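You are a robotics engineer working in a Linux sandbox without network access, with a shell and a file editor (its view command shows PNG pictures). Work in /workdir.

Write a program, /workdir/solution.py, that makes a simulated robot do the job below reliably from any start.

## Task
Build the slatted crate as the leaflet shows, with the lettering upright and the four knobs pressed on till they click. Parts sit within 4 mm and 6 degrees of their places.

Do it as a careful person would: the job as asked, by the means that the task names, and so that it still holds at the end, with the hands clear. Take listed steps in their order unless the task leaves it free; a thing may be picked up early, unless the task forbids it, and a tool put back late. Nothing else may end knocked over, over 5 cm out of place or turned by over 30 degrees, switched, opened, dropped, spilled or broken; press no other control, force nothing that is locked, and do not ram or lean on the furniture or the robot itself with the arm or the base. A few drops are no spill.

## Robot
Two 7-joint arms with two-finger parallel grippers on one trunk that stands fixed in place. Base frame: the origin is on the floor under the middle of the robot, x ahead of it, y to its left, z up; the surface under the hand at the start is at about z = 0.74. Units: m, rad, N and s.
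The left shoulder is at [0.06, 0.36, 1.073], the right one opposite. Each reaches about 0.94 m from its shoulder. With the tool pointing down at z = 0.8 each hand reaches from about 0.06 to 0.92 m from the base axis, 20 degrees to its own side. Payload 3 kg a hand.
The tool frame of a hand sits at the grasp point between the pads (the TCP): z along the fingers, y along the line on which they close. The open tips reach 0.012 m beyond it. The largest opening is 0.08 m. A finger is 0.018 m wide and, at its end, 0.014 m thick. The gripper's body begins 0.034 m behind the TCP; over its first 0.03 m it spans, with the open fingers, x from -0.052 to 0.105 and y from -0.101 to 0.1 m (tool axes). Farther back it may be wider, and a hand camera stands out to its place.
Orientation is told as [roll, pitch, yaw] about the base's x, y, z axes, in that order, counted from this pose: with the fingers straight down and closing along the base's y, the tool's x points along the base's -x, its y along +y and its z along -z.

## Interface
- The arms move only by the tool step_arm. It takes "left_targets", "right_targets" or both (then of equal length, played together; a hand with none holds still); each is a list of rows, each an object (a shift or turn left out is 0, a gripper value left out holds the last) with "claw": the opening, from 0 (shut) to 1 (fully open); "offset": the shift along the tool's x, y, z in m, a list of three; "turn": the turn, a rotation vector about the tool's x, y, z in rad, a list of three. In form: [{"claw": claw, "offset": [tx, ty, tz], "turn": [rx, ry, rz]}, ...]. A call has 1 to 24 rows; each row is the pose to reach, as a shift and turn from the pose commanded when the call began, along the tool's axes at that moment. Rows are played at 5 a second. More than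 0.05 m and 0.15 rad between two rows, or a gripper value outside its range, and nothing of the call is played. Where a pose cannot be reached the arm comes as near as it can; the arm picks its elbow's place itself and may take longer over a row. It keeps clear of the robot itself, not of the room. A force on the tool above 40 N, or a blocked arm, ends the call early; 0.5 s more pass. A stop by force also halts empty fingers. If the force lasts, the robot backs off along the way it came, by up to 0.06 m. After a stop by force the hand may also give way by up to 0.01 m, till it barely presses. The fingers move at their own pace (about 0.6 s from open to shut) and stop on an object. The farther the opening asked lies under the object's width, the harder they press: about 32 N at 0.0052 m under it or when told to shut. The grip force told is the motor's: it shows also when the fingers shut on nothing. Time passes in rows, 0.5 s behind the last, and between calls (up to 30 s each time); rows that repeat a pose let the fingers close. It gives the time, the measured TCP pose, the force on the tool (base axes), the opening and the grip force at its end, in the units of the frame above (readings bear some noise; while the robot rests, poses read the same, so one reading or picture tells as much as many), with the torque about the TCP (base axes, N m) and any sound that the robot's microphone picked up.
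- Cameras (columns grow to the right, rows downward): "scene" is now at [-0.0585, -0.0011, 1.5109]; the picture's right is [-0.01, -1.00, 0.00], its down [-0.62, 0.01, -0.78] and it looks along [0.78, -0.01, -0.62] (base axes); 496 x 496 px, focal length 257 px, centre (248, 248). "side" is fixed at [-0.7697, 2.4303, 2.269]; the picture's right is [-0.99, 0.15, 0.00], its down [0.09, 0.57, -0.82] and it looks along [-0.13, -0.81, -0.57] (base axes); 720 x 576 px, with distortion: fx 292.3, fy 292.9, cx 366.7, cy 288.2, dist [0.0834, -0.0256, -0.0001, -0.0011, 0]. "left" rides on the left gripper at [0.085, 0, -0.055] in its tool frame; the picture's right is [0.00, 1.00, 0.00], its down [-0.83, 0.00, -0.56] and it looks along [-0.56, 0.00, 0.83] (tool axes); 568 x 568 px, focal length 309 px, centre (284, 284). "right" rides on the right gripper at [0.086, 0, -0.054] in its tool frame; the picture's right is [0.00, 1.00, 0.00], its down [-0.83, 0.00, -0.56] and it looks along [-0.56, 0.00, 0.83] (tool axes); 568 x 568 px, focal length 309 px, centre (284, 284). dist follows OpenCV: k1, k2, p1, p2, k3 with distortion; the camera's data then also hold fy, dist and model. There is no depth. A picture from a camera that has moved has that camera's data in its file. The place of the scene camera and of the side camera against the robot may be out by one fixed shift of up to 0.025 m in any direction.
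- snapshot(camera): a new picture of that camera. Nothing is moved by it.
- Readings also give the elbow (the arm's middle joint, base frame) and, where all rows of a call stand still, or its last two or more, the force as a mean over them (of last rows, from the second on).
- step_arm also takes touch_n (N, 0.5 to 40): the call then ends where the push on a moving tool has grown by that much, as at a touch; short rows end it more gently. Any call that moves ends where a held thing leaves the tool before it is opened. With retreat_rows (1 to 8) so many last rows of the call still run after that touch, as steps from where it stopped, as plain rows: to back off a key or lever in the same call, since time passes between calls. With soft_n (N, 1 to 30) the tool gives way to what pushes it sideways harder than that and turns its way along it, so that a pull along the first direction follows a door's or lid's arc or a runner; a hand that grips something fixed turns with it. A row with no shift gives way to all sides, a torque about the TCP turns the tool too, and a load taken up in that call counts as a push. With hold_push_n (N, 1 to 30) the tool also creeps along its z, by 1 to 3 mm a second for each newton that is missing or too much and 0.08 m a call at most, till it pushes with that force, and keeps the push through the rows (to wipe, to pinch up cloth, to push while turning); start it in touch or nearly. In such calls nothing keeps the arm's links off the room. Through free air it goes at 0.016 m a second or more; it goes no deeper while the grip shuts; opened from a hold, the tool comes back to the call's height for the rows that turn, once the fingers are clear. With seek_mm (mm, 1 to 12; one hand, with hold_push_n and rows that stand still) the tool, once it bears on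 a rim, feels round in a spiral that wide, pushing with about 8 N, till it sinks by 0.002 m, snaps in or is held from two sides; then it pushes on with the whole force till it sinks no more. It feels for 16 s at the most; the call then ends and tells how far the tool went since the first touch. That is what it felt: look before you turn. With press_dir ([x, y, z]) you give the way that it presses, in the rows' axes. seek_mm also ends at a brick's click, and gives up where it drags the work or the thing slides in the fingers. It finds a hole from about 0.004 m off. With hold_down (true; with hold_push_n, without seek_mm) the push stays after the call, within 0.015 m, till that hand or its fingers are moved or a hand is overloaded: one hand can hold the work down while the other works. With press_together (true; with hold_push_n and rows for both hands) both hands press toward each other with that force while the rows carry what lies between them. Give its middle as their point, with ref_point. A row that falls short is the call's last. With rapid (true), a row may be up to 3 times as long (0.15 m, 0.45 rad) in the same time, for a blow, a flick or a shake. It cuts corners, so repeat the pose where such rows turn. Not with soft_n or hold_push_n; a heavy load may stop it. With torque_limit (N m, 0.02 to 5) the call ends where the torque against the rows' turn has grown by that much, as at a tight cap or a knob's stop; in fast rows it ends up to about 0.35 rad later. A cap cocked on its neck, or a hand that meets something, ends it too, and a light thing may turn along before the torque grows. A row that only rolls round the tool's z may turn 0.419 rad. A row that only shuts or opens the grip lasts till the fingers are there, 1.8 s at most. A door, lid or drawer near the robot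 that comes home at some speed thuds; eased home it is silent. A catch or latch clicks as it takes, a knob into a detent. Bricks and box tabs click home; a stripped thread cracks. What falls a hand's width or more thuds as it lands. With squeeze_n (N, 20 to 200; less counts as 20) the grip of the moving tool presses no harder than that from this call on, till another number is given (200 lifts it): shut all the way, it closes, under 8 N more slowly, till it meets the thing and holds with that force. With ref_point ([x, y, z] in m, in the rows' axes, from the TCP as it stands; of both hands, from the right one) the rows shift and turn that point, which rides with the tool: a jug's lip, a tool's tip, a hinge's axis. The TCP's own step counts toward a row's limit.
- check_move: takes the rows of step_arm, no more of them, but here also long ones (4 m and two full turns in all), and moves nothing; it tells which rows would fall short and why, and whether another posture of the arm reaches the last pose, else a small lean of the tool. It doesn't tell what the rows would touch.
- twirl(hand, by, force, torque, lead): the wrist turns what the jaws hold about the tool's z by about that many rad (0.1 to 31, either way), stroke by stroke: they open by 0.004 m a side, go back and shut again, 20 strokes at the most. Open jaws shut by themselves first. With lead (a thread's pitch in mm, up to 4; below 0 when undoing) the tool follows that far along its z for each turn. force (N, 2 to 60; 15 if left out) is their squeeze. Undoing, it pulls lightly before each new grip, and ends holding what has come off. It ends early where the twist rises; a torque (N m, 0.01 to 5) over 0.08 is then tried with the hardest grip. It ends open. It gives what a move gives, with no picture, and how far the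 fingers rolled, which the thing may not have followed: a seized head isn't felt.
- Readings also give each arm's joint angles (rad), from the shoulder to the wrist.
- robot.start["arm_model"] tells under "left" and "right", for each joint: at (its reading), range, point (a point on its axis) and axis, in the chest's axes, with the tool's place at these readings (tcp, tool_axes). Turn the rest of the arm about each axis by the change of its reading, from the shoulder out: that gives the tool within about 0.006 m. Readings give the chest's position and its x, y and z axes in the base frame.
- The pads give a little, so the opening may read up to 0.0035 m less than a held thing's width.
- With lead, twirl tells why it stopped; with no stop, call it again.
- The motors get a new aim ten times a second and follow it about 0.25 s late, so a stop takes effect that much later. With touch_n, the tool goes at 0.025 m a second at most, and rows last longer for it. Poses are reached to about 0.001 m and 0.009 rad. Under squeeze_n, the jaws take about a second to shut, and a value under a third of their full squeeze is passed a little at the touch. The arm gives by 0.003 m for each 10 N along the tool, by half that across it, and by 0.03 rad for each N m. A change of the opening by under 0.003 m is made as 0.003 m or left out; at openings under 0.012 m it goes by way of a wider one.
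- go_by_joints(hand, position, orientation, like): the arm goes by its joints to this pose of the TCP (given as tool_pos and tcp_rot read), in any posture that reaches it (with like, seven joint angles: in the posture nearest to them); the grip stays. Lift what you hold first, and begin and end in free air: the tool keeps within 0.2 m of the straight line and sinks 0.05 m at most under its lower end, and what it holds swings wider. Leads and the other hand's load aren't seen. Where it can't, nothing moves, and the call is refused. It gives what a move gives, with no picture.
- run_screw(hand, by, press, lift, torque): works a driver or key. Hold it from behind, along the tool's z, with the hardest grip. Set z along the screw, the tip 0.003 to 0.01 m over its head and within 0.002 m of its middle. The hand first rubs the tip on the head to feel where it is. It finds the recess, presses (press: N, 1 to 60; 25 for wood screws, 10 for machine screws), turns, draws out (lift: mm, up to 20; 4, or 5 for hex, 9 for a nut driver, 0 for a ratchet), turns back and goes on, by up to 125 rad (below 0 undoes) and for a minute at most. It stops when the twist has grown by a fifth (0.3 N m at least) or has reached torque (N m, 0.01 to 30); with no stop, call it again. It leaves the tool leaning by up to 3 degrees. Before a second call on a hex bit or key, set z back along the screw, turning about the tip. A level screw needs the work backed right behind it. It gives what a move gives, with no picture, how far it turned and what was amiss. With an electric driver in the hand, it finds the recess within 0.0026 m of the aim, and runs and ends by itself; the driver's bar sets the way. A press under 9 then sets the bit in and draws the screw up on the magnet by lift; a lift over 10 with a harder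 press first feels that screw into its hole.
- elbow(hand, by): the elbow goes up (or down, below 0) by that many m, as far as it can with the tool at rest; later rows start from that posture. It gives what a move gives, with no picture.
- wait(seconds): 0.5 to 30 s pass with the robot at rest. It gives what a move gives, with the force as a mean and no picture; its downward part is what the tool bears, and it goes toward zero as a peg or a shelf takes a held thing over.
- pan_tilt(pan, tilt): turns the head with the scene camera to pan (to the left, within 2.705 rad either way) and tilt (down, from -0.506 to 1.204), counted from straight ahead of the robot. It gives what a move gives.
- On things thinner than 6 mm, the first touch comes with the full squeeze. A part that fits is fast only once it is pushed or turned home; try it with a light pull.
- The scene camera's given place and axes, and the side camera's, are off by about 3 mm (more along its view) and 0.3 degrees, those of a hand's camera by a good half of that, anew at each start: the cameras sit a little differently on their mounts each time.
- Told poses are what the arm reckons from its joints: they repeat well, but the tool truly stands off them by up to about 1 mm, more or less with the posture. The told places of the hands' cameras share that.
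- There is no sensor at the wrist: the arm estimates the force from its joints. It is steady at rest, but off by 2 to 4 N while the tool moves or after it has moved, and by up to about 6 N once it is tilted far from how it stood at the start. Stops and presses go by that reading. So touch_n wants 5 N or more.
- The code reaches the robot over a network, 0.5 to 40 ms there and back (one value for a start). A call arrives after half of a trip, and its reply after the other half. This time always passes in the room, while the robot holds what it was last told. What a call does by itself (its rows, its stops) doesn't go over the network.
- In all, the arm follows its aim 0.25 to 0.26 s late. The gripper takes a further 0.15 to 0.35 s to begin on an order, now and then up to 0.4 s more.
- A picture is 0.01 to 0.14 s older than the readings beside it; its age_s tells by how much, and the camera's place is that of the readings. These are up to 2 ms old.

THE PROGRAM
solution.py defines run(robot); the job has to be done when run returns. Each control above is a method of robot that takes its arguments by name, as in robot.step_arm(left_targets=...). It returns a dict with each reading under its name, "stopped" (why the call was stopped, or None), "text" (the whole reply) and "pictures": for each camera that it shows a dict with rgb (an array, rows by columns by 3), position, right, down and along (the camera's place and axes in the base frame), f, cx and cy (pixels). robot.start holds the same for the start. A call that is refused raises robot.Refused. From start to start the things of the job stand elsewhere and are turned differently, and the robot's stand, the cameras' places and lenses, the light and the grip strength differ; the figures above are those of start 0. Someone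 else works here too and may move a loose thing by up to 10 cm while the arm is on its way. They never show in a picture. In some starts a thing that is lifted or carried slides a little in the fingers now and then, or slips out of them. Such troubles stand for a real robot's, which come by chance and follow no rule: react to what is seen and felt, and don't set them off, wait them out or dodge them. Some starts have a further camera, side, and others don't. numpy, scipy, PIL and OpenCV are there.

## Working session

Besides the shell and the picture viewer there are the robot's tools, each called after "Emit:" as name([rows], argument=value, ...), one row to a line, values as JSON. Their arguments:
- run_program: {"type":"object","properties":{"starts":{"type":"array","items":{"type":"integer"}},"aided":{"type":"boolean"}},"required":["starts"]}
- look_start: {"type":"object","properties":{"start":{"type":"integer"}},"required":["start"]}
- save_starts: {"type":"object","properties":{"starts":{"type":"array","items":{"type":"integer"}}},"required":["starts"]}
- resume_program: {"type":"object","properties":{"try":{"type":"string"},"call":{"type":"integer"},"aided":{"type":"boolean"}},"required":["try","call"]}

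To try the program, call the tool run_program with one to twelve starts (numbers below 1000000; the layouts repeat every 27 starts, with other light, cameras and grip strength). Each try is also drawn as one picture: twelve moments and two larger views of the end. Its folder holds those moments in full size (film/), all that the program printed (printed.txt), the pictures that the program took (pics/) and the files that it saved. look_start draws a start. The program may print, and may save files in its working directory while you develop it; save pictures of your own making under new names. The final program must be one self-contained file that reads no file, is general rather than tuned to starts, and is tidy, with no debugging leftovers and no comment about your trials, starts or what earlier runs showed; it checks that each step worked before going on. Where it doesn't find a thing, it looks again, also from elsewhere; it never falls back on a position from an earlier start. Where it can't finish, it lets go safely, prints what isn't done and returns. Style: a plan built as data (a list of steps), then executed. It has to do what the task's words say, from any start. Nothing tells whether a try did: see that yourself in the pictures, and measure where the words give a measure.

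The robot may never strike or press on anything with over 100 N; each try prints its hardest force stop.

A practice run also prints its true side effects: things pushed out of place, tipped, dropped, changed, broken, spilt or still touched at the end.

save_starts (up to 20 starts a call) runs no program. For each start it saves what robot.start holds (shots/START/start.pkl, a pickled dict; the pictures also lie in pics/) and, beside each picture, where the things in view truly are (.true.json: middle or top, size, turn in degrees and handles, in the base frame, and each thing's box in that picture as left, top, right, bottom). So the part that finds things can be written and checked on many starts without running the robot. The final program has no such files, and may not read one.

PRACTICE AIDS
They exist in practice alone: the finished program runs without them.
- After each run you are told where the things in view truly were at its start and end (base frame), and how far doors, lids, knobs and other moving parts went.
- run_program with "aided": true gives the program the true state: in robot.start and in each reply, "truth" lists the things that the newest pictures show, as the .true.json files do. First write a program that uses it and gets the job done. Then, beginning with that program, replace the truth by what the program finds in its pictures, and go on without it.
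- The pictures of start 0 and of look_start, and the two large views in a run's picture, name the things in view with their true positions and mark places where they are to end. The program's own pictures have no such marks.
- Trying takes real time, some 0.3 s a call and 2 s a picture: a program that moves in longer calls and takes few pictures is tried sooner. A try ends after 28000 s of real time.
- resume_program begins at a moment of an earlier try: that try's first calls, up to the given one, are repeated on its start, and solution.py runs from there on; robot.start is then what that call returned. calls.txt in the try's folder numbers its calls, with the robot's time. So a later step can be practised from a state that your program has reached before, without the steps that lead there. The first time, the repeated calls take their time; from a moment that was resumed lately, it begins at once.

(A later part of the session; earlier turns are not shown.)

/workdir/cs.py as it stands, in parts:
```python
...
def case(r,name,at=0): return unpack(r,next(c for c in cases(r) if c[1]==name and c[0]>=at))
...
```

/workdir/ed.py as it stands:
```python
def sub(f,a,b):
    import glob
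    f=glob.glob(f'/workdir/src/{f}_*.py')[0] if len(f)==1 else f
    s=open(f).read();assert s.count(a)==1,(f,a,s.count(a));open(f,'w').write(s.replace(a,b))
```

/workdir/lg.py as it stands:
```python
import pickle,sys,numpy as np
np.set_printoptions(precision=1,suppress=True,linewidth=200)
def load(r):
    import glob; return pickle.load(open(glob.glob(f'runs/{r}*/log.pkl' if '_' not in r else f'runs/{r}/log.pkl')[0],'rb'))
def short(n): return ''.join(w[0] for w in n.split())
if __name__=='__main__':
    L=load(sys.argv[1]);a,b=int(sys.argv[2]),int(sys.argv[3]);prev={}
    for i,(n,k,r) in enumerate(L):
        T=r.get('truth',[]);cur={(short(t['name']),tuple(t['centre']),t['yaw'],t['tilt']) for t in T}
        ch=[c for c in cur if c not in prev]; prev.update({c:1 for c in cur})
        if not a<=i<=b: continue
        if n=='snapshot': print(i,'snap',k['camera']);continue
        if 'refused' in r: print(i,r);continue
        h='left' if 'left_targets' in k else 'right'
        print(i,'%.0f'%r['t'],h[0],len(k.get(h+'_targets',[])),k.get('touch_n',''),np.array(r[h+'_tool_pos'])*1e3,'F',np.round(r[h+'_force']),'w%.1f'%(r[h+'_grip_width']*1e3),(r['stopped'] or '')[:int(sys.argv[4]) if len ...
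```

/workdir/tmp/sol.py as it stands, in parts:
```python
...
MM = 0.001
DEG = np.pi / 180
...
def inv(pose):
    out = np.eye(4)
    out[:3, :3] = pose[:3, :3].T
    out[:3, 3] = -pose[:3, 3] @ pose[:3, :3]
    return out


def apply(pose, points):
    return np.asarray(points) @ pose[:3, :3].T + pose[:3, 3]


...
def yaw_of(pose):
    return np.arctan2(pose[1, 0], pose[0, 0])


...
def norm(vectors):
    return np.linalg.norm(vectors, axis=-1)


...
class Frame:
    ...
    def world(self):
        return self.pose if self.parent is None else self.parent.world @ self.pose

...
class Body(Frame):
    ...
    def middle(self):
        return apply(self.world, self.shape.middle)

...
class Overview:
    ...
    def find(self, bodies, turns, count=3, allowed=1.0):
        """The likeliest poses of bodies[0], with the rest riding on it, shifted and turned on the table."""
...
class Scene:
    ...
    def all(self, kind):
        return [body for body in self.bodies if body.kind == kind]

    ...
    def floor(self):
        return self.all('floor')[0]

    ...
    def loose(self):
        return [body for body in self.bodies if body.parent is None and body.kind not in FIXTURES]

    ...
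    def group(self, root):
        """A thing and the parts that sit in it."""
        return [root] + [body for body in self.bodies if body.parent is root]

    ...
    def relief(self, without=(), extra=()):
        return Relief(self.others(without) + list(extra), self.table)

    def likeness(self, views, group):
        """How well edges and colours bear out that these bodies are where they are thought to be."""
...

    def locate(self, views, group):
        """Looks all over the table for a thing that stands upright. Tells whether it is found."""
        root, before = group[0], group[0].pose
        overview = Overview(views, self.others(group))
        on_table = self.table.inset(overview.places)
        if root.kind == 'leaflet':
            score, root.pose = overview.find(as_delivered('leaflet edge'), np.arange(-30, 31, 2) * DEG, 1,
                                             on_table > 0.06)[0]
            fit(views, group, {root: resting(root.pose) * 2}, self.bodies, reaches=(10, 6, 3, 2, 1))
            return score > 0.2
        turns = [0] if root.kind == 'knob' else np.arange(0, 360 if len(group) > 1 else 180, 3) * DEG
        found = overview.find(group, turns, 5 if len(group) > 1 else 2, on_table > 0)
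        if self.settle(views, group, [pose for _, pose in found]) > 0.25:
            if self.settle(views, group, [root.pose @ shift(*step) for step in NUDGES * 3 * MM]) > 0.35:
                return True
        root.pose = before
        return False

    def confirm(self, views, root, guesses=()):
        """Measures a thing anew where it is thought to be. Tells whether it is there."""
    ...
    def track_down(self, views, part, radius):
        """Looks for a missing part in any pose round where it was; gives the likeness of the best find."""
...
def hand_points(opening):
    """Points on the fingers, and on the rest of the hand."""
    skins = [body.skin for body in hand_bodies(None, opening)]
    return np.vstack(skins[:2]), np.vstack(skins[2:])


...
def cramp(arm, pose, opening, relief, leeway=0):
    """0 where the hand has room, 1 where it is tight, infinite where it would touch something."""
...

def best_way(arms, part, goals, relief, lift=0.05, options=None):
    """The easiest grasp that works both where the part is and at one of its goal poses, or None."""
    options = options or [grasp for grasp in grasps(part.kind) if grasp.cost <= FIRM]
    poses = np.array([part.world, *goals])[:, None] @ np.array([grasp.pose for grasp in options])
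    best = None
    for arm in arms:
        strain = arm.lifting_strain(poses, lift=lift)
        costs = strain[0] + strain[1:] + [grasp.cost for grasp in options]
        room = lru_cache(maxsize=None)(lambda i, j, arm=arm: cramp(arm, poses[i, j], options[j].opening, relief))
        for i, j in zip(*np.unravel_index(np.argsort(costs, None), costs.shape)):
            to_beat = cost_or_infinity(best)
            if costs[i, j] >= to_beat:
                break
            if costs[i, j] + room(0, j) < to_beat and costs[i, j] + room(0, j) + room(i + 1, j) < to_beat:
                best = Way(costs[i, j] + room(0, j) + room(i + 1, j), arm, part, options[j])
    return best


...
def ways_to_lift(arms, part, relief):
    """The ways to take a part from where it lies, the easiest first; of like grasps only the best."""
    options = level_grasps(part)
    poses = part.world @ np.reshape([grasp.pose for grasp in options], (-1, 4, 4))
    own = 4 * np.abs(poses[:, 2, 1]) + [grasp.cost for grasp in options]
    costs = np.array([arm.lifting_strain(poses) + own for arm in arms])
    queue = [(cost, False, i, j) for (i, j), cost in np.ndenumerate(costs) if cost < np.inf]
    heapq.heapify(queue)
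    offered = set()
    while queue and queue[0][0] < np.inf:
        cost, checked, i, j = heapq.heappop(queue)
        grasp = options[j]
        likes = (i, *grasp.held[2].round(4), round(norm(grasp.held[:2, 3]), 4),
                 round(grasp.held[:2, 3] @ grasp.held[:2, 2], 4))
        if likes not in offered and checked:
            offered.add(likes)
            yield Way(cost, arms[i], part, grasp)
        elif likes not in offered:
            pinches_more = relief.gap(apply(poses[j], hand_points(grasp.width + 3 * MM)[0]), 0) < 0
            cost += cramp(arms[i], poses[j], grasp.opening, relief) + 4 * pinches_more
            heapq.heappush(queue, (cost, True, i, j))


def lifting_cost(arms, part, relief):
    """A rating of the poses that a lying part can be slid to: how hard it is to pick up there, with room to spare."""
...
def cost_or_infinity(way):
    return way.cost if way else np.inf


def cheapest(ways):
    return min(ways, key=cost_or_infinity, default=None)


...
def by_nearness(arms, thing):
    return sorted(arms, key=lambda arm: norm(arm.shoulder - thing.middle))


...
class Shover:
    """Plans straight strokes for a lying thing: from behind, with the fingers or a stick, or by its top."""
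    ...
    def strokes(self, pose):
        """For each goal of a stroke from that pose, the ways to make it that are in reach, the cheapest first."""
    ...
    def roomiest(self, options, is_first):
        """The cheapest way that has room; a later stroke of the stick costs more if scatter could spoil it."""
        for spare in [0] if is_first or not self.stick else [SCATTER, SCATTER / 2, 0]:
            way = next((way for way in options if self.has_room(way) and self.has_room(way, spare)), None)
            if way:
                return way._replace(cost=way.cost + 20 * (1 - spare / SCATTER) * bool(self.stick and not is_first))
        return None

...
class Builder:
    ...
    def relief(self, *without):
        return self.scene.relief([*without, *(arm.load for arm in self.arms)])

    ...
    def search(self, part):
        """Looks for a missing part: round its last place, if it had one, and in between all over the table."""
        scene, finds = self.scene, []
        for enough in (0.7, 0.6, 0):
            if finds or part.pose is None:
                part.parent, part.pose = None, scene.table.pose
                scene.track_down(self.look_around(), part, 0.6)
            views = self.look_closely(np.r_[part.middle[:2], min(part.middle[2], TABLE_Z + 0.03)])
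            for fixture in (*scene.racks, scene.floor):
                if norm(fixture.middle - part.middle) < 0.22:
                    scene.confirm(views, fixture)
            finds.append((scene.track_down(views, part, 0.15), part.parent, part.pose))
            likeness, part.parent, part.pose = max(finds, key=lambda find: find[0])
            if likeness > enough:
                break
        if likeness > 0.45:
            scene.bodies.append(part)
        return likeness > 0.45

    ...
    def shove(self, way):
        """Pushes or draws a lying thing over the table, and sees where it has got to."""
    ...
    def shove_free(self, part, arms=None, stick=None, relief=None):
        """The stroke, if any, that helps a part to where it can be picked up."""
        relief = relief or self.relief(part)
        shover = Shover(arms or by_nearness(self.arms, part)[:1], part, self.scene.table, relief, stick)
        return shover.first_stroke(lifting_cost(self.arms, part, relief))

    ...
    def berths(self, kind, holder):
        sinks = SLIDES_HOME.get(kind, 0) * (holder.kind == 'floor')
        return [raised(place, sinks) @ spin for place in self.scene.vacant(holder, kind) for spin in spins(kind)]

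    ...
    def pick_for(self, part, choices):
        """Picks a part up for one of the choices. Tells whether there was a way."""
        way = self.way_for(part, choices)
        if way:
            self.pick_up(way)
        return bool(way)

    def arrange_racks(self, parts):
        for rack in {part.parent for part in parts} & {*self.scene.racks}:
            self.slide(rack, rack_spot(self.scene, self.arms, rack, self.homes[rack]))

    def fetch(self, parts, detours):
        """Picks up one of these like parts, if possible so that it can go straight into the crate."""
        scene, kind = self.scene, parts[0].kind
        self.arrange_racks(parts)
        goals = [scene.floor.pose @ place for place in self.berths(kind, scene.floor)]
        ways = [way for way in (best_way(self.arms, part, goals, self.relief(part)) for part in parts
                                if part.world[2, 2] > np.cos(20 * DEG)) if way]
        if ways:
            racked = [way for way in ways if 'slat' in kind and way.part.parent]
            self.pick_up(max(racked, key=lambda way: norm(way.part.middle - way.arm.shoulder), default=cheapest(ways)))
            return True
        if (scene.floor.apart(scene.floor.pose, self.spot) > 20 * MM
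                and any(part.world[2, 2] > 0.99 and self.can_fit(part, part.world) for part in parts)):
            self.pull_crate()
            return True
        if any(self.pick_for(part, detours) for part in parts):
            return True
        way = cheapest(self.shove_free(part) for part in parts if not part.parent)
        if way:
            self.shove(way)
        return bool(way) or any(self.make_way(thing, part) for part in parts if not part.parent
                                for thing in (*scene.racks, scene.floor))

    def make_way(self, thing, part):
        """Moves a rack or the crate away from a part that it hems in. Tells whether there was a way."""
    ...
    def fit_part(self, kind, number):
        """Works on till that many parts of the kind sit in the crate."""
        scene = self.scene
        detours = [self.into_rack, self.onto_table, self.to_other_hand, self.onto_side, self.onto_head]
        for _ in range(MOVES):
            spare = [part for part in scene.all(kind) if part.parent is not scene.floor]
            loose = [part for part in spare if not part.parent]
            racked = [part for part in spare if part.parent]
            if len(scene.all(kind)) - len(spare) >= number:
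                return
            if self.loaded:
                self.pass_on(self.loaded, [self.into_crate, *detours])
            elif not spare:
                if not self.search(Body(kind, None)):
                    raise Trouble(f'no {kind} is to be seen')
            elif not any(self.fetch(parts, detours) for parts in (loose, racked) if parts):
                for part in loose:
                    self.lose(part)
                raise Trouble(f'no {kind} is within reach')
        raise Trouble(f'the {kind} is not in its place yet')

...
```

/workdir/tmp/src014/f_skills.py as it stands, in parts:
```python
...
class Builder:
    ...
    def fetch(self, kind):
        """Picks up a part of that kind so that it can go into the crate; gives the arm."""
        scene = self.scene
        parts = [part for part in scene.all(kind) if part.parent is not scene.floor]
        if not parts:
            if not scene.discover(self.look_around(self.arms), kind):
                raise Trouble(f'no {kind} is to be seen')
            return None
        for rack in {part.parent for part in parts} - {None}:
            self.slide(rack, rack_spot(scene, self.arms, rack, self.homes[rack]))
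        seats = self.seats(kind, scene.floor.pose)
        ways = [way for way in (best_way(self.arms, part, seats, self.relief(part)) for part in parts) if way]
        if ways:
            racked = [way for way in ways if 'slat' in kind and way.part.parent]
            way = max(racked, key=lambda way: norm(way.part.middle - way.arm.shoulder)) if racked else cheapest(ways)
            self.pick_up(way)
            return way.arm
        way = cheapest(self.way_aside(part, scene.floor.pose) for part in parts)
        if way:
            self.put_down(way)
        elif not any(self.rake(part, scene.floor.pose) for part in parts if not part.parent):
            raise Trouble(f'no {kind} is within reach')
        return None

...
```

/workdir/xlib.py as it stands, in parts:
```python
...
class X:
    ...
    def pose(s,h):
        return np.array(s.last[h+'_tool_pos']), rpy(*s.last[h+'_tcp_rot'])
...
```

```bash
cd /workdir && cat c3.py c9.py cs.py; python c3.py 222 195 400 | cut -c1-220
```

```text
# timeline of a run
from cs import *
from lg import short
r=sys.argv[1];a,b=map(int,sys.argv[2:4]) if len(sys.argv)>2 else (0,9999)
f=lambda p:'%s(%d,%d,%d%s)'%(short(p.kind),*p.middle*1e3,'' if p.world[2,2]>.98 else ' %d°'%(np.arccos(np.clip(p.world[2,2],-1,1))/DEG))
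for c in cases(r):
    n=c[1]
    if not a<=c[0]<=b or n in('measure_load','check_seat','confirm','recover','make_room') and c[3] not in('raised',False): continue
    B,args,_=unpack(r,c,False)
    if n=='locate' and not B.homes: continue
    s={'fit_part':lambda:short(args[1]).upper()+str(args[2]),'confirm':lambda:'conf '+f(args[2]),'track_down':lambda:'track','pick_up':lambda:args[1].arm.name[0]+'^'+(f(args[1].part) if not args[1].part.parent else ''),
       'insert':lambda:'>'+args[2].kind[:1],'set_down':lambda:'>(%d,%d %d°)'%(*args[2][:2,3]*1e3,np.arccos(np.clip(args[2][2,2],-1,1))/DEG),'hand_over':lambda:'HO',
       'shove':lambda:args[1].arm.name[0]+('draw' if args[1].on_top else 'push')+f(args[1].thing)+'%+d%+d'%tuple((args[1].goal-args[1].thing.pose)[:2,3]*1e3)}.get(n,lambda:n)()
    print(('| ' if n=='fit_part' else '')+('%d:'%c[0] if n not in('pick_up','insert') or c[3]=='raised' else '')+s+('!' if c[3]=='raised' and n!='fit_part' else '' if c[3] in(None,'raised') else '=%.2f'%c[3]),end=' ')
print()
from cs import *
ims=[]
for a in sys.argv[1:]:
    r,at=a.split(':');B,(S,V,p,rad),_=case(r,'track_down',int(at));L=S.track_down(V,p,rad);print(a,L,p.middle)
    V=sorted(V,key=lambda v:-len(v.visible_edges(p,S.bodies)))[:3];ims+=[draw(v,[p],S.bodies) for v in V]
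mont(ims,3,'tmp/a.png',(480,480))
# recorded cases
from load import *
import lg,io,os
from functools import lru_cache
def rn(r): return os.path.basename(sorted(glob.glob(f'/workdir/runs/*_start{r}'))[-1]) if '_' not in str(r) else r
@lru_cache(None)
def cases(r): return pickle.load(open(f'runs/{rn(r)}/cases.pkl','rb'))
@lru_cache(None)
def pics(r):
    L=lg.load(rn(r));P=sorted((f for f in glob.glob(f'runs/{rn(r)}/pics/*.png') if not os.path.basename(f).startswith('000')),key=lambda f:int(os.path.basename(f).split('_')[0]))
    return L,dict(zip([i for i,l in enumerate(L) if l[0]=='snapshot'],P))
class OldWay(sol.Way):
    def __new__(c,*a): return sol.Way(*a[:4])
def unpack(r,c,views=True):
    class U(pickle.Unpickler):
        def persistent_load(s,p):
            if p[0]=='class': return OldWay if p[1]=='Way' else getattr(sol,p[1])
            if p[0]=='view' and views:
                v=View.__new__(View);todo.append((v,p));return v
    todo=[];out=U(io.BytesIO(c[2])).load()
    for v,p in todo:
        L,P=pics(r);cam=L[p[1]][1]['camera']
        v.__init__(dict(L[p[1]][2]['pictures'][cam],rgb=cv2.imread(P[p[1]])[:,:,::-1]),*p[2:]);v.index=p[1]
    return out
def case(r,name,at=0): return unpack(r,next(c for c in cases(r) if c[1]==name and c[0]>=at))
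if __name__=='__main__':
    # rebuild cases.pkl of a run by replaying its own program
    import rp,types
    r=rn(sys.argv[1]);src=open(f'runs/{r}/solution.py').read().split('_plain_run = run')[0]+open('src/z_debug.py').read()
    m=types.ModuleType('m');exec(src,m.__dict__);R=rp.Replay(r);R.pics=[os.path.abspath(p) for p in pics(r)[1].values()];os.makedirs('tmp/rb'+r,exist_ok=True);os.chdir('tmp/rb'+r)
    try: m.run(R)
    except rp.End as e: print(e)
    os.system(f'cp cases.pkl /workdir/runs/{r}/')
>f | 208:LGS1 l^ >f | 226:LGS2 l^ >f | 243:SGS1 l^ 250:>f! 265:track=0.91 | 265:SGS1 265:ldrawsgs(827,396,774 36°)+42+22! 277:conf sgs(860,413,774 36°)=0.00 289:track=0.96 | 289:SGS1 289:l^sgs(838,401,765 69°)! 307:conf 
```

View /workdir/runs/029_start222/film.png

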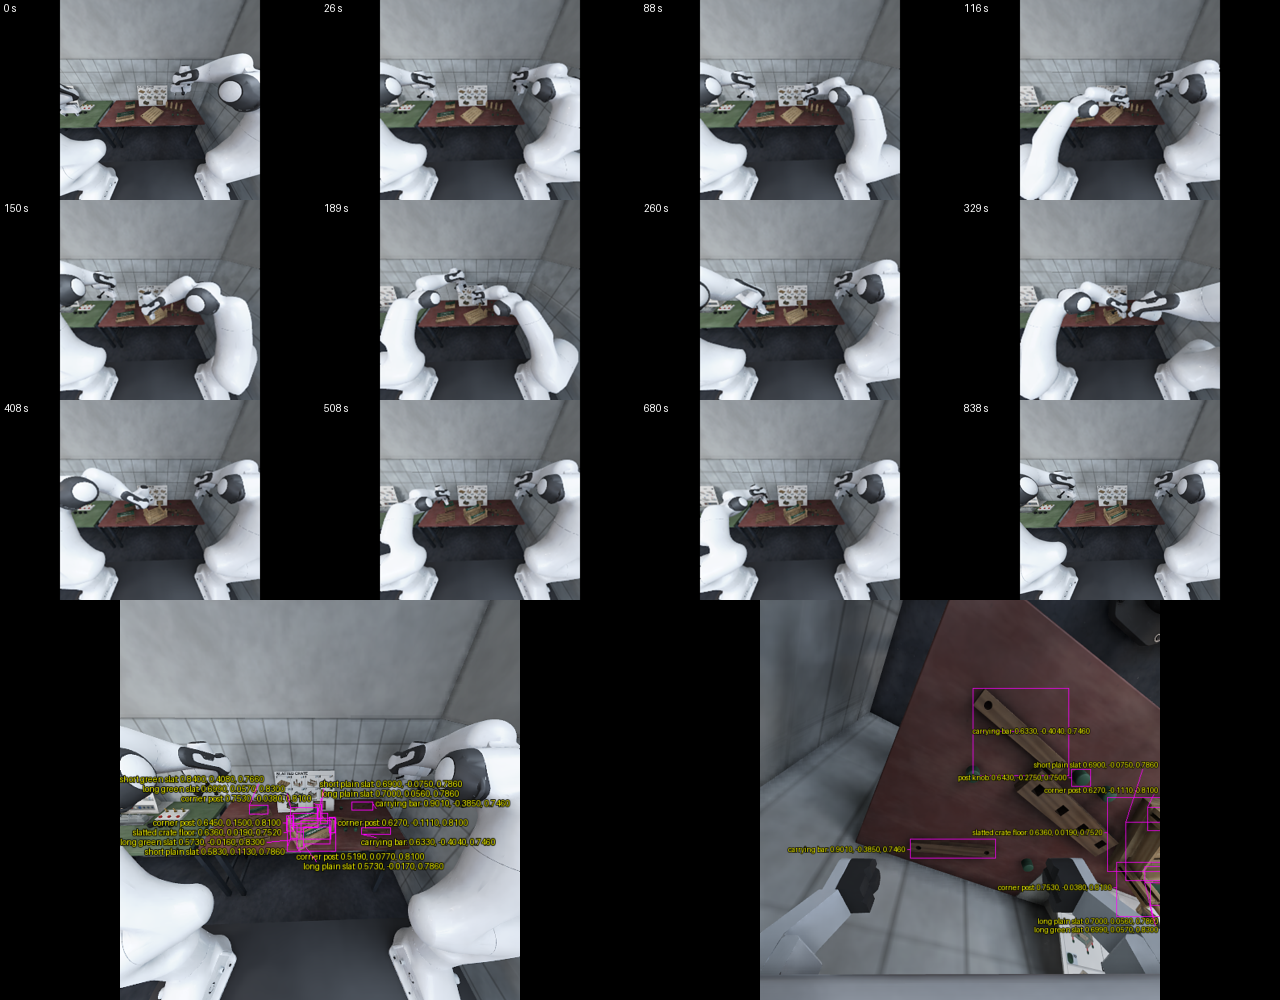

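```bash
cd /workdir && python load.py; python c3.py 222 243 400 | fold -w 200; python c9.py 222:265 222:289 222:320; python lg.py 029_start222 289 298; python lg.py 029_start222 308 314
```

```text
| 243:SGS1 l^ 250:>f! 265:track=0.91 | 265:SGS1 265:ldrawsgs(827,396,774 36°)+42+22! 277:conf sgs(860,413,774 36°)=0.00 289:track=0.96 | 289:SGS1 289:l^sgs(838,401,765 69°)! 307:conf sr(798,389,748)=0
.00 307:track=0.72 | 307:SGS1 307:l^sgs(865,412,764 71°)! 323:conf sr(798,389,748)=0.00 323:track=0.72 | 323:SGS1 323:l^sgs(864,412,765 70°)! 339:conf sr(798,389,748)=0.00 339:track=0.72 | 339:SGS1 33
9:l^sgs(864,412,765 69°)! 355:conf sr(798,389,748)=0.00 355:track=0.76 | 355:SGS1 355:l^sgs(864,412,765 70°)! 371:conf sr(798,389,748)=0.00 371:track=0.75 | 371:SGS1 371:l^sgs(864,412,764 70°)! 387:co
nf sr(798,389,748)=0.00 387:track=0.73 | 387:SGS1 387:l^sgs(864,412,764 72°)! 
222:265 0.9108046318849247 [0.8 0.4 0.8]
222:289 0.9609050456551019 [0.8 0.4 0.8]
222:320 0.7174628714557776 [0.9 0.4 0.8]
289 snap left
290 594 l 21  [813.3 451.1 826.2] F [ 0.  0. -0.] w61.8 
291 snap left
292 595 l 3  [813.1 450.5 804.3] F [ 0. -1.  0.] w61.8 
293 597 l 8 7 [813.1 450.6 774.4] F [0. 0. 1.] w61.8 
294 603 l 3  [816.9 450.5 787.2] F [-3. -4. 20.] w21.8 
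295 606 l 3  [818.8 450.1 790.5] F [ 1. -0.  0.] w61.4 
296 607 l 3  [813.9 450.5 795.9] F [ 0. -1. -1.] w61.4 
297 608 r 2  [ 659.8 -499.8 1019.4] F [-1. -0. -1.] w79.5 
298 612 l 17  [827.7 395.3 926.4] F [-1.  1. -2.] w79.5 
308 642 l 21  [851.4 440.1 823.4] F [-1.  0.  0.] w44.8 
309 snap left
310 643 l 3  [851.9 439.6 802.7] F [-1.  1. -1.] w44.8 
311 644 l 7 7 [852.2 440.3 796.7] F [-0.  1.  1.] w44.8 stopped in row 4 (left ha
312 645 l 2  [852.  439.9 808. ] F [ 0. -0.  0.] w44.8 
313 646 r 2  [ 659.9 -499.7 1019.4] F [ 0.  0. -0.] w79.5 
314 651 l 18  [852.7 404.6 925.7] F [-0.  0. -2.] w79.5 
```

View /workdir/tmp/a.png

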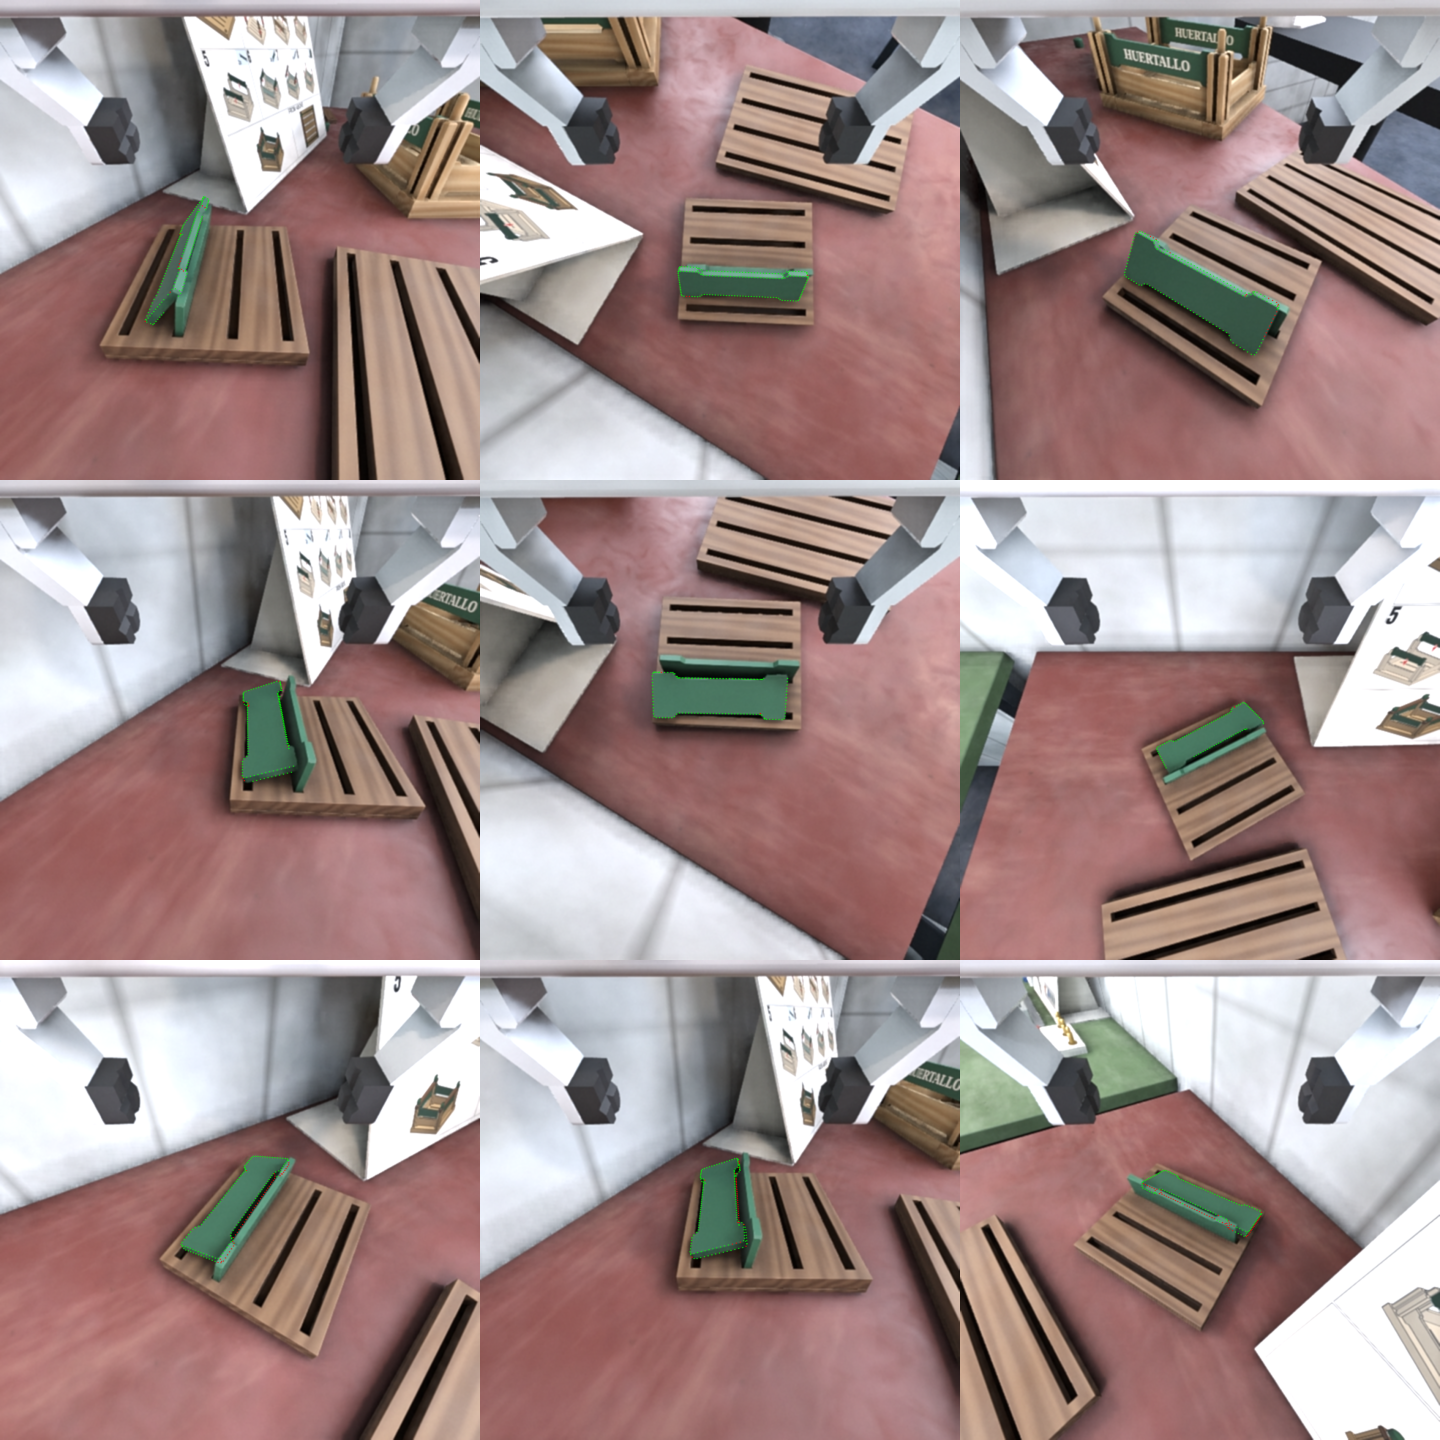

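```bash
cd /workdir && python - <<'E'
from ed import sub
sub('e',"""            pinches_more = relief.gap(apply(poses[j], hand_points(grasp.width + 3 * MM)[0]), 0) < 0
            cost += cramp(arms[i], poses[j], grasp.opening, relief) + 4 * pinches_more
            heapq.heappush(queue, (cost, True, i, j))
""","""            cost += cramp(arms[i], poses[j], grasp.opening, relief) + pinching(poses[j], grasp, relief)
            heapq.heappush(queue, (cost, True, i, j))
""")
sub('e',"""def best_way(""","""def pinching(pose, grasp, relief):
    \"\"\"0 if the closing fingers meet only the part, more if they graze something else, infinite if they catch it.\"\"\"
    gap = relief.gap(apply(pose, hand_points(grasp.width + 3 * MM)[0]), 0)
    return np.inf if gap < -4 * MM else 4.0 * (gap < 0)


def best_way(""")
sub('f',"""                if norm(fixture.middle - part.middle) < 0.22:
                    scene.confirm(views, fixture)
""","""                if norm(fixture.middle - part.middle) < 0.22 and not scene.confirm(views, fixture):
                    scene.locate(views, scene.group(fixture), radius=0.12)
""")
sub('c','''    def locate(self, views, group):
        """Looks all over the table for a thing that stands upright. Tells whether it is found."""''','''    def locate(self, views, group, radius=np.inf):
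        """Looks over the table for a thing that stands upright. Tells whether it is found."""''')
sub('c',"""        found = overview.find(group, turns, 5 if len(group) > 1 else 2, on_table > 0)
""","""        near = norm(overview.places[..., :2] - root.middle[:2]) < radius
        found = overview.find(group, turns, 5 if len(group) > 1 else 2, near & (on_table > 0))
""")
sub('f',"""        scene, kind = self.scene, parts[0].kind
        self.arrange_racks(parts)
""","""        if not parts:
            return False
        scene, kind = self.scene, parts[0].kind
        self.arrange_racks(parts)
""")
sub('f',"""        if any(self.pick_for(part, detours) for part in parts):
            return True
        way = cheapest(self.shove_free(part) for part in parts if not part.parent)
        if way:
            self.shove(way)
        return bool(way) or any(self.make_way(thing, part) for part in parts if not part.parent
                                for thing in (*scene.racks, scene.floor))
""","""        return any(self.pick_for(part, detours) for part in parts)

    def work_free(self, parts):
        \"\"\"Pushes one of these loose parts toward the open, or what hems it in away. Tells whether there was a way.\"\"\"
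        way = cheapest(self.shove_free(part) for part in parts)
        if way:
            self.shove(way)
        holders = [*self.scene.racks, self.scene.floor]
        return bool(way) or any(self.make_way(thing, part) for part in parts for thing in holders)
""")
sub('f',"""            elif not any(self.fetch(parts, detours) for parts in (loose, racked) if parts):
""","""            elif not (self.fetch(loose, detours) or self.fetch(beside_loose, detours) or self.work_free(loose)
                      or self.fetch(racked, detours)):
""")
sub('f',"""            racked = [part for part in spare if part.parent]
""","""            racked = [part for part in spare if part.parent]
            beside_loose = [part for part in racked if any(norm(part.middle - other.middle) < 0.08 for other in loose)]
""")
E
sh mk.sh && awk 'length>120{print FILENAME": "FNR}' src/[a-y]*.py; python smoke.py; cat src/b_vision2.py; cat tmp/drops.py; cat src/z_debug.py
```

```text
2487 solution.py
smoke ok to call 34


# ---------------------------------------------------------------- finding a part in any pose

class Traces:
    """The edges and the colour in a picture that the known things do not account for."""

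    BINS = 12

    def __init__(self, view, known, colour):
        self.view = view
        image = np.clip(70 * np.log(view.image / 20 + 1), 0, 255).astype(np.uint8)
        dx, dy = (cv2.Sobel(image, cv2.CV_32F, *order) for order in ((1, 0), (0, 1)))
        slant = np.arctan2(2 * (dx * dy).sum(2), (dx ** 2 - dy ** 2).sum(2)) / 2 + np.pi / 2
        edges = (cv2.Canny(image, 14, 24, L2gradient=True) > 0) & (view.clear > 0)
        explained = np.full(edges.shape, np.nan, np.float32)
        for body in known:
            index = view.visible_edges(body, known)
            points, steps = body.shape.points[index], body.shape.steps[index]
            for a, b in zip(*(view.project(apply(body.world, points + side * steps))[0] for side in (-0.5, 0.5))):
                cv2.line(explained, np.int32(a.round()), np.int32(b.round()), np.arctan2(*(b - a)[::-1]), 2)
        edges &= ~(np.abs(np.sin(slant - explained)) < 0.4)
        self.distances = np.array([
            cv2.distanceTransform(np.uint8(~edges | (np.abs(np.sin(slant - angle)) > 0.27)), cv2.DIST_L2, 3)
            for angle in np.arange(self.BINS) * np.pi / self.BINS])
        alike = [body for body in known if (body.shape.colour, colour) in ((colour, colour), ('light', 'wood'))]
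        tint = cv2.morphologyEx(view.colours[colour], cv2.MORPH_CLOSE, np.ones((7, 7), np.uint8))
        self.tint = cv2.GaussianBlur(tint * (0.65 + 0.35 * view.mask_without(alike)), (0, 0), 1.5)
        self.shows = np.pad(view.clear[1:-1, 1:-1], 1)

    def cells(self, pixels):
        return tuple(np.clip(pixels[..., i] + 0.5, 0, self.shows.shape[1 - i] - 1).astype(np.int32) for i in (1, 0))

    def colour_at(self, points):
        cells = self.cells(self.view.project(points)[0])
        return np.array([(self.tint[cells] * self.shows[cells]).sum(1), self.shows[cells].sum(1)])

    def edges_at(self, shape, index, poses, blur):
        eyes = np.einsum('ni,nij->nj', self.view.camera[:3, 3] - poses[:, :3, 3], poses[:, :3, :3])
        front_a, front_b = (eyes @ normal[index].T > (normal * shape.points).sum(1)[index]
                            for normal in (shape.normal_a, shape.normal_b))
        pixels = self.view.project(spread(poses, shape.points[index]))[0]
        along = self.view.project(spread(poses, (shape.points + shape.steps)[index]))[0] - pixels
        bins = np.round(np.arctan2(along[..., 1], along[..., 0]) * self.BINS / np.pi).astype(np.int32) % self.BINS
        cells = self.cells(pixels)
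        weight = ((front_a != front_b) + 0.4 * (front_a & front_b & shape.sharp[index])) * self.shows[cells]
        return np.array([(weight / (1 + (self.distances[(bins, *cells)] / blur) ** 2)).sum(1), weight.sum(1)])


class Hunt:
    """Finds a part that lies anyhow: many guesses are improved and thinned out in turns."""

    def __init__(self, views, shape, known):
        self.shape, self.known = shape, known
        self.traces = [Traces(view, known, shape.colour) for view in views]
        self.chance = np.random.default_rng(0)

    @staticmethod
    def share(counts):
        found, expected = sum(counts)
        return found / (expected + 0.15 * expected.max() + 1e-6)

    def colour(self, poses, count):
        points = spread(poses, self.shape.core[np.linspace(0, len(self.shape.core) - 1, count).astype(int)])
        return self.share(trace.colour_at(points) for trace in self.traces)

    def score(self, poses, count=140, blur=1.5):
        index = np.linspace(0, len(self.shape.points) - 1, count).astype(int)
        return self.colour(poses, count // 2) * self.share(trace.edges_at(self.shape, index, poses, blur)
                                                           for trace in self.traces)

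    def jolted(self, poses, size):
        extent = (self.shape.high - self.shape.low) ** 2
        jolts = self.chance.normal(0, size, (len(poses), 6)) * (self.chance.random((len(poses), 6)) < 0.5)
        change = np.tile(np.eye(4), (len(poses), 1, 1))
        change[:, :3, :3] = Rotation.from_rotvec(2.5 * jolts[:, 3:] / np.sqrt(extent.sum() - extent)).as_matrix()
        change[:, :3, 3] = jolts[:, :3] * (1 + 2 * (extent > 0.01))
        return poses @ shift(*self.shape.middle) @ change @ shift(*-self.shape.middle)

    def strewn(self, relief, centre, radius, count=200000):
        """Poses round the centre, each about on top of what stands there."""
        shape, chance = self.shape, self.chance
        turns = (Rotation.from_rotvec(chance.uniform(0, 2 * np.pi, (count, 1)) * UP)
                 * Rotation.create_group('O')[chance.integers(24, size=count)])
        poses = np.tile(shift(*centre), (count, 1, 1))
        poses[:, :3, :3] = turns.as_matrix()
        poses[:, :2, 3] += chance.normal(0, radius / 2, (count, 2))
        poses = self.jolted(poses @ shift(*-shape.middle), 12 * MM)
        poses[:, 2, 3] -= np.quantile(relief.gaps(spread(poses, chance.choice(shape.core, 12))), 0.1, 1)
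        return poses[(np.abs(poses[:, 2, :3]) @ (shape.high - shape.low) < 0.14) & (poses[:, 2, 3] < TABLE_Z + 0.2)]

    def best(self, poses):
        poses = poses[np.argsort(-self.colour(poses, 8))[:20000]]
        for blur, keep, points in ((6, 2500, 40), (4, 600, 60), (2.5, 150, 90), (1.5, 50, 140)):
            scores = self.score(poses, points, blur) * ~clashes(self.shape, poses, self.known)
            order = np.argsort(-scores)
            bins = np.c_[poses[order, :3, 3] / 0.01, np.abs(poses[order, 2, :3]) * 4].round()
            order = order[np.sort(np.unique(bins, axis=0, return_index=True)[1])[:keep]]
            poses, scores = poses[order], scores[order]
            for _ in range(int(60 / blur)):
                trials = self.jolted(poses, 0.8 * blur * MM)
                gains = self.score(trials, points, blur)
                poses[gains > scores], scores = trials[gains > scores], np.maximum(gains, scores)
        return poses[np.argsort(-scores)[:6]]


def face_picture(views, pose, half_x, half_y):
    """The brightness of an oblong round the pose, a pixel to the mm, as seen from its z; None if it faces away."""
    facing = [unit(view.camera[:3, 3] - pose[:3, 3]) @ pose[:3, 2] for view in views]
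    xs, ys = np.meshgrid(np.arange(-half_x, half_x + 1), np.arange(half_y, -half_y - 1, -1))
    points = apply(pose, np.dstack([xs, ys, 0 * xs]) * MM)
    pictures = [view.read(view.image, view.project(points)[0]).mean(2) * share ** 2
                for view, share in zip(views, facing) if share > 0.25]
    return sum(pictures) if pictures else None


def solidness(end):
    """How bright the middle of a knob's end is against the rest of it: low for the end with the hole."""
    return 0.7 if end is None else cv2.blur(end, (3, 3))[5:10, 5:10].min() / max(np.quantile(end, 0.7), 0.01)


def correlation(picture, pattern):
    return cv2.matchTemplate(np.float32(picture), np.float32(pattern), cv2.TM_CCOEFF_NORMED).max()


def uprightness(views, part):
    """Above zero if the part's z points to its top, as told by a knob's hole or a slat's lettering."""
    if part.kind == 'knob':
        ends = [face_picture(views, part.world @ turn(x=angle) @ shift(z=10 * MM), 7, 7) for angle in (0, np.pi)]
        return solidness(ends[0]) - solidness(ends[1])
    if part.kind == 'long green slat':
        word = cv2.putText(np.zeros((60, 400), np.uint8), 'HUERTALLO', (0, 50), cv2.FONT_HERSHEY_TRIPLEX, 2, 255, 3)
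        left, top, width, height = cv2.boundingRect(word)
        word = cv2.resize(word[top:top + height, left:left + width], (122, 14), interpolation=cv2.INTER_AREA)
        faces = [face_picture(views, part.world @ spin @ turn(x=np.pi / 2) @ shift(z=3 * MM), 70, 13)
                 for spin in spins(part.kind)]
        return sum(correlation(face, word) - correlation(face, word[::-1, ::-1]) for face in faces if face is not None)
    return 1.0 if part.kind == 'post' else part.world[2, 2]


# practice only: lets go of loads on the way, to exercise the recovery
_fly, _play, _S = Builder.fly, Arm.play, {}
_CHANCE = {'post': 0.4, 'knob': 0.4, 'bar': 0.5}


def _dropping_fly(self, arm, goal, opening=None):
    rng = _S.setdefault('rng', np.random.default_rng(int(abs(arm.robot.start['left_tool_pos'][1]) * 1e4)))
    done = _S.setdefault('done', set())
    if arm.load and arm.load not in done:
        done.add(arm.load)
        _S['now'] = rng.random() < _CHANCE.get(arm.load.kind, 0.4)
    return _fly(self, arm, goal, opening)


def _dropping_play(self, poses, opening=None, **options):
    if not (_S.pop('now', False) and self.load):
        return _play(self, poses, opening, **options)
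    k = int(_S['rng'].uniform(0.1, 0.7) * len(poses))
    first = max(0, k - 15)
    _play(self, poses[:first])
    rows = [to_twist(inv(self.aim) @ pose).tolist() for pose in poses[first:k + 3]]
    rows = [{'offset': t[:3], 'turn': t[3:], **({'claw': (self.opening + 0.006) / WIDE} if i >= k - first else {})} for i, t in enumerate(rows)]
    self.note(self.order('step_arm', **{self.name + '_targets': rows}))
    self.aim = self.tool.pose
    return _play(self, [self.aim] * 3, 0) or _play(self, poses[k + 3:])


Builder.fly, Arm.play = _dropping_fly, _dropping_play


_plain_run = run


def _install_probes(log, cases):
    import io, pickle, types

    class Packer(pickle.Pickler):
        def persistent_id(self, obj):
            if isinstance(obj, View):
                return 'view', obj.index, obj.tool, obj.mount, obj.hands
            if isinstance(obj, type) and globals().get(obj.__name__) is obj and obj.__module__ == Frame.__module__:
                return 'class', obj.__name__
            if hasattr(type(obj), 'Refused'):
                return ('robot',)

    def pack(thing):
        out = io.BytesIO()
        Packer(out).dump(thing)

    look, init, held = Arm.look, Builder.__init__, []

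    def numbered(arm, **kw):
        view = look(arm, **kw)
        view.index = len(log) - 1
        return view

    def remembered(builder, robot):
        init(builder, robot)
        held.append(builder)

    Arm.look, Builder.__init__ = numbered, remembered

    def probe(owner, name):
        plain = getattr(owner, name)

        def probed(*args, **kw):
            case = [len(log) - 1, name, pack((held[-1], args, kw)), 'raised']
            cases.append(case)
            case[3] = result = plain(*args, **kw)
            return result
        setattr(owner, name, probed)

    for name in ('confirm', 'track_down', 'locate'):
        probe(Scene, name)
    for name in ('check_seat', 'measure_load', 'make_room', 'fit_part', 'recover', 'finish', 'inspect', 'pick_up', 'insert', 'set_down', 'hand_over', 'shove', 'make_way'):
        if hasattr(Builder, name):
            probe(Builder, name)


def run(robot):
    import pickle, traceback

    def strip(reply):
        return {k: ({c: {a: b for a, b in p.items() if a != 'rgb'} for c, p in v.items()} if k == 'pictures' else v)
                for k, v in reply.items()}

    log, cases = [('start', {}, strip(robot.start))], []
    _install_probes(log, cases)

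    class Recorder:
        start, Refused = robot.start, robot.Refused

        def __getattr__(self, name):
            def call(**arguments):
                try:
                    reply = getattr(robot, name)(**arguments)
                except robot.Refused as error:
                    log.append((name, arguments, {'refused': str(error)}))
                    raise
                log.append((name, arguments, strip(reply)))
                return reply
            return call

    try:
        _plain_run(Recorder())
    except Exception:
        print(traceback.format_exc()[-400:])
    finally:
        pickle.dump(log, open('log.pkl', 'wb'))
        pickle.dump(cases, open('cases.pkl', 'wb'))
```

```bash
cd /workdir && cat > c19.py <<'E'
from cs import *
r='222'
for at in (307,323):
    B,(S,V,p,rad),_=case(r,'track_down',at)
    rack=S.all('short rack')[0];b=rack.pose;t=time.time()
    print(S.locate(V,S.group(rack),radius=.12),rack.pose[:2,3]*1e3,yaw_of(rack.pose)/DEG,b[:2,3]*1e3,yaw_of(b)/DEG,S.likeness(V,S.group(rack)),[x.middle*1e3 for x in S.group(rack)],time.time()-t)
    print(S.track_down(V,p,rad),p.middle*1e3)
for at in (265,289):
    B,a,_=case(r,'fit_part',at);S=B.scene;p=[x for x in S.loose() if 'slat' in x.kind][0]
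    print(at,[(round(w.cost,1),w.grasp.width) for w in ways_to_lift(B.arms,p,B.relief(p))][:5])
    k=[x for x in S.all(p.kind) if x.parent][0]
    goals=[S.floor.pose@q for q in B.berths(p.kind,S.floor)]
    print(' racked',cost_or_infinity(best_way(B.arms,k,goals,B.relief(k))),[(round(w.cost,1),w.grasp.width) for w in ways_to_lift(B.arms,k,B.relief(k))][:5])
    w=B.shove_free(p);print(' shove',w and (w.cost,w.on_top,w.opening,(w.goal-p.pose)[:2,3]*1e3))
E
python c19.py
```

```text
True [834.1 384.5] -60.89119845605057 [798.1 389.7] -62.565334381438475 0.4396261636885462 [array([834.1, 384.5, 747.9]), array([850.8, 393.8, 765.9])] 3.1536622047424316
0.8714158720812893 [865.  412.1 764.8]
True [825.7 399.5] -60.90226899051634 [798.1 389.7] -62.565334381438475 0.7495602035852705 [array([825.6, 399.5, 748. ]), array([842.2, 408.8, 766. ])] 3.093599557876587
0.9203475953863033 [864.9 412.  765.1]
265 []
 racked inf []
 shove (np.float64(14.338320507769991), True, 0, array([42.6, 22.1]))
289 []
 racked inf []
 shove (np.float64(10.511935415578039), True, 0, array([27.9, 15.6]))
```

```bash
cd /workdir && cat > c19.py <<'E'
from cs import *
r='222'
for at in (265,289):
    B,a,_=case(r,'fit_part',at);S=B.scene;p=[x for x in S.loose() if 'slat' in x.kind][0]
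    rel=B.relief(p);sh=Shover(by_nearness(B.arms,p)[:1],p,S.table,rel);rate=lifting_cost(B.arms,p,rel)
    print(at,'leaflet',S.all('leaflet')[0].pose[:2,3]*1e3,len(sh.points),p.world[:3,0])
    ax=p.pose[:3,0]
    for h in range(0,360,90):
        print(' heading',h,[int(l*1e3) for l,g in sh.goals(p.pose,h*DEG+np.arctan2(ax[1],ax[0]),0)])
    for opts in sh.strokes(p.pose):
        g=opts[0].goal
        if abs(yaw_of(g@inv(p.pose)))>.01 or norm((g-p.pose)[:2,3])>.085: continue
        w=sh.roomiest(opts,True)
        print('  ',((g-p.pose)[:2,3]*1e3).round(),len(opts),w and ('%.1f'%w.cost,w.on_top,w.opening),'%.1f'%rate(g))
E
python c19.py
```

```text
265 leaflet [838.1  55.8] 133 [-0.5  0.9  0. ]
 heading 0 []
 heading 90 []
 heading 180 []
 heading 270 [16, 24, 32, 40, 48, 56, 64, 72, 80, 88, 96, 104, 112, 120, 128]
   [14.  7.] 85 ('9.0', True, 0) inf
   [21. 11.] 85 ('10.0', True, 0) inf
   [28. 15.] 85 ('11.4', True, 0) inf
   [35. 18.] 85 ('12.9', True, 0) 3.2
   [43. 22.] 84 ('14.3', True, 0) 1.5
   [50. 26.] 80 ('15.8', True, 0) 1.5
   [57. 30.] 80 ('17.2', True, 0) 2.1
   [64. 33.] 79 ('18.7', True, 0) 3.2
   [71. 37.] 79 ('20.1', True, 0) 3.8
289 leaflet [838.1  55.8] 148 [ 0.5 -0.9  0. ]
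 heading 0 [16, 24, 32, 40, 48, 56, 64, 72]
 heading 90 [16, 24, 32, 40, 48, 56, 64, 72, 80, 88, 96, 104, 112, 120]
 heading 180 []
 heading 270 []
   [  8. -14.] 67 ('8.7', True, 0) 3.6
   [ 12. -21.] 66 ('9.1', True, 0) 3.7
   [ 16. -28.] 52 ('9.3', True, 0) 3.7
   [ 20. -35.] 39 None 3.7
   [ 23. -42.] 39 None 3.8
   [ 27. -49.] 38 None 4.0
   [ 31. -56.] 35 None 3.9
   [ 35. -63.] 33 None 4.4
   [14.  8.] 56 ('9.2', True, 0) inf
   [21. 12.] 43 ('9.5', True, 0) 6.3
   [28. 16.] 42 ('10.5', True, 0) 5.6
   [35. 20.] 42 ('11.6', True, 0) 6.1
   [42. 23.] 38 ('12.7', True, 0) 7.3
   [49. 27.] 38 ('13.8', True, 0) 9.3
   [56. 31.] 37 ('14.8', True, 0) 13.5
   [63. 35.] 37 ('15.9', True, 0) inf
   [70. 39.] 37 ('17.0', True, 0) inf
```

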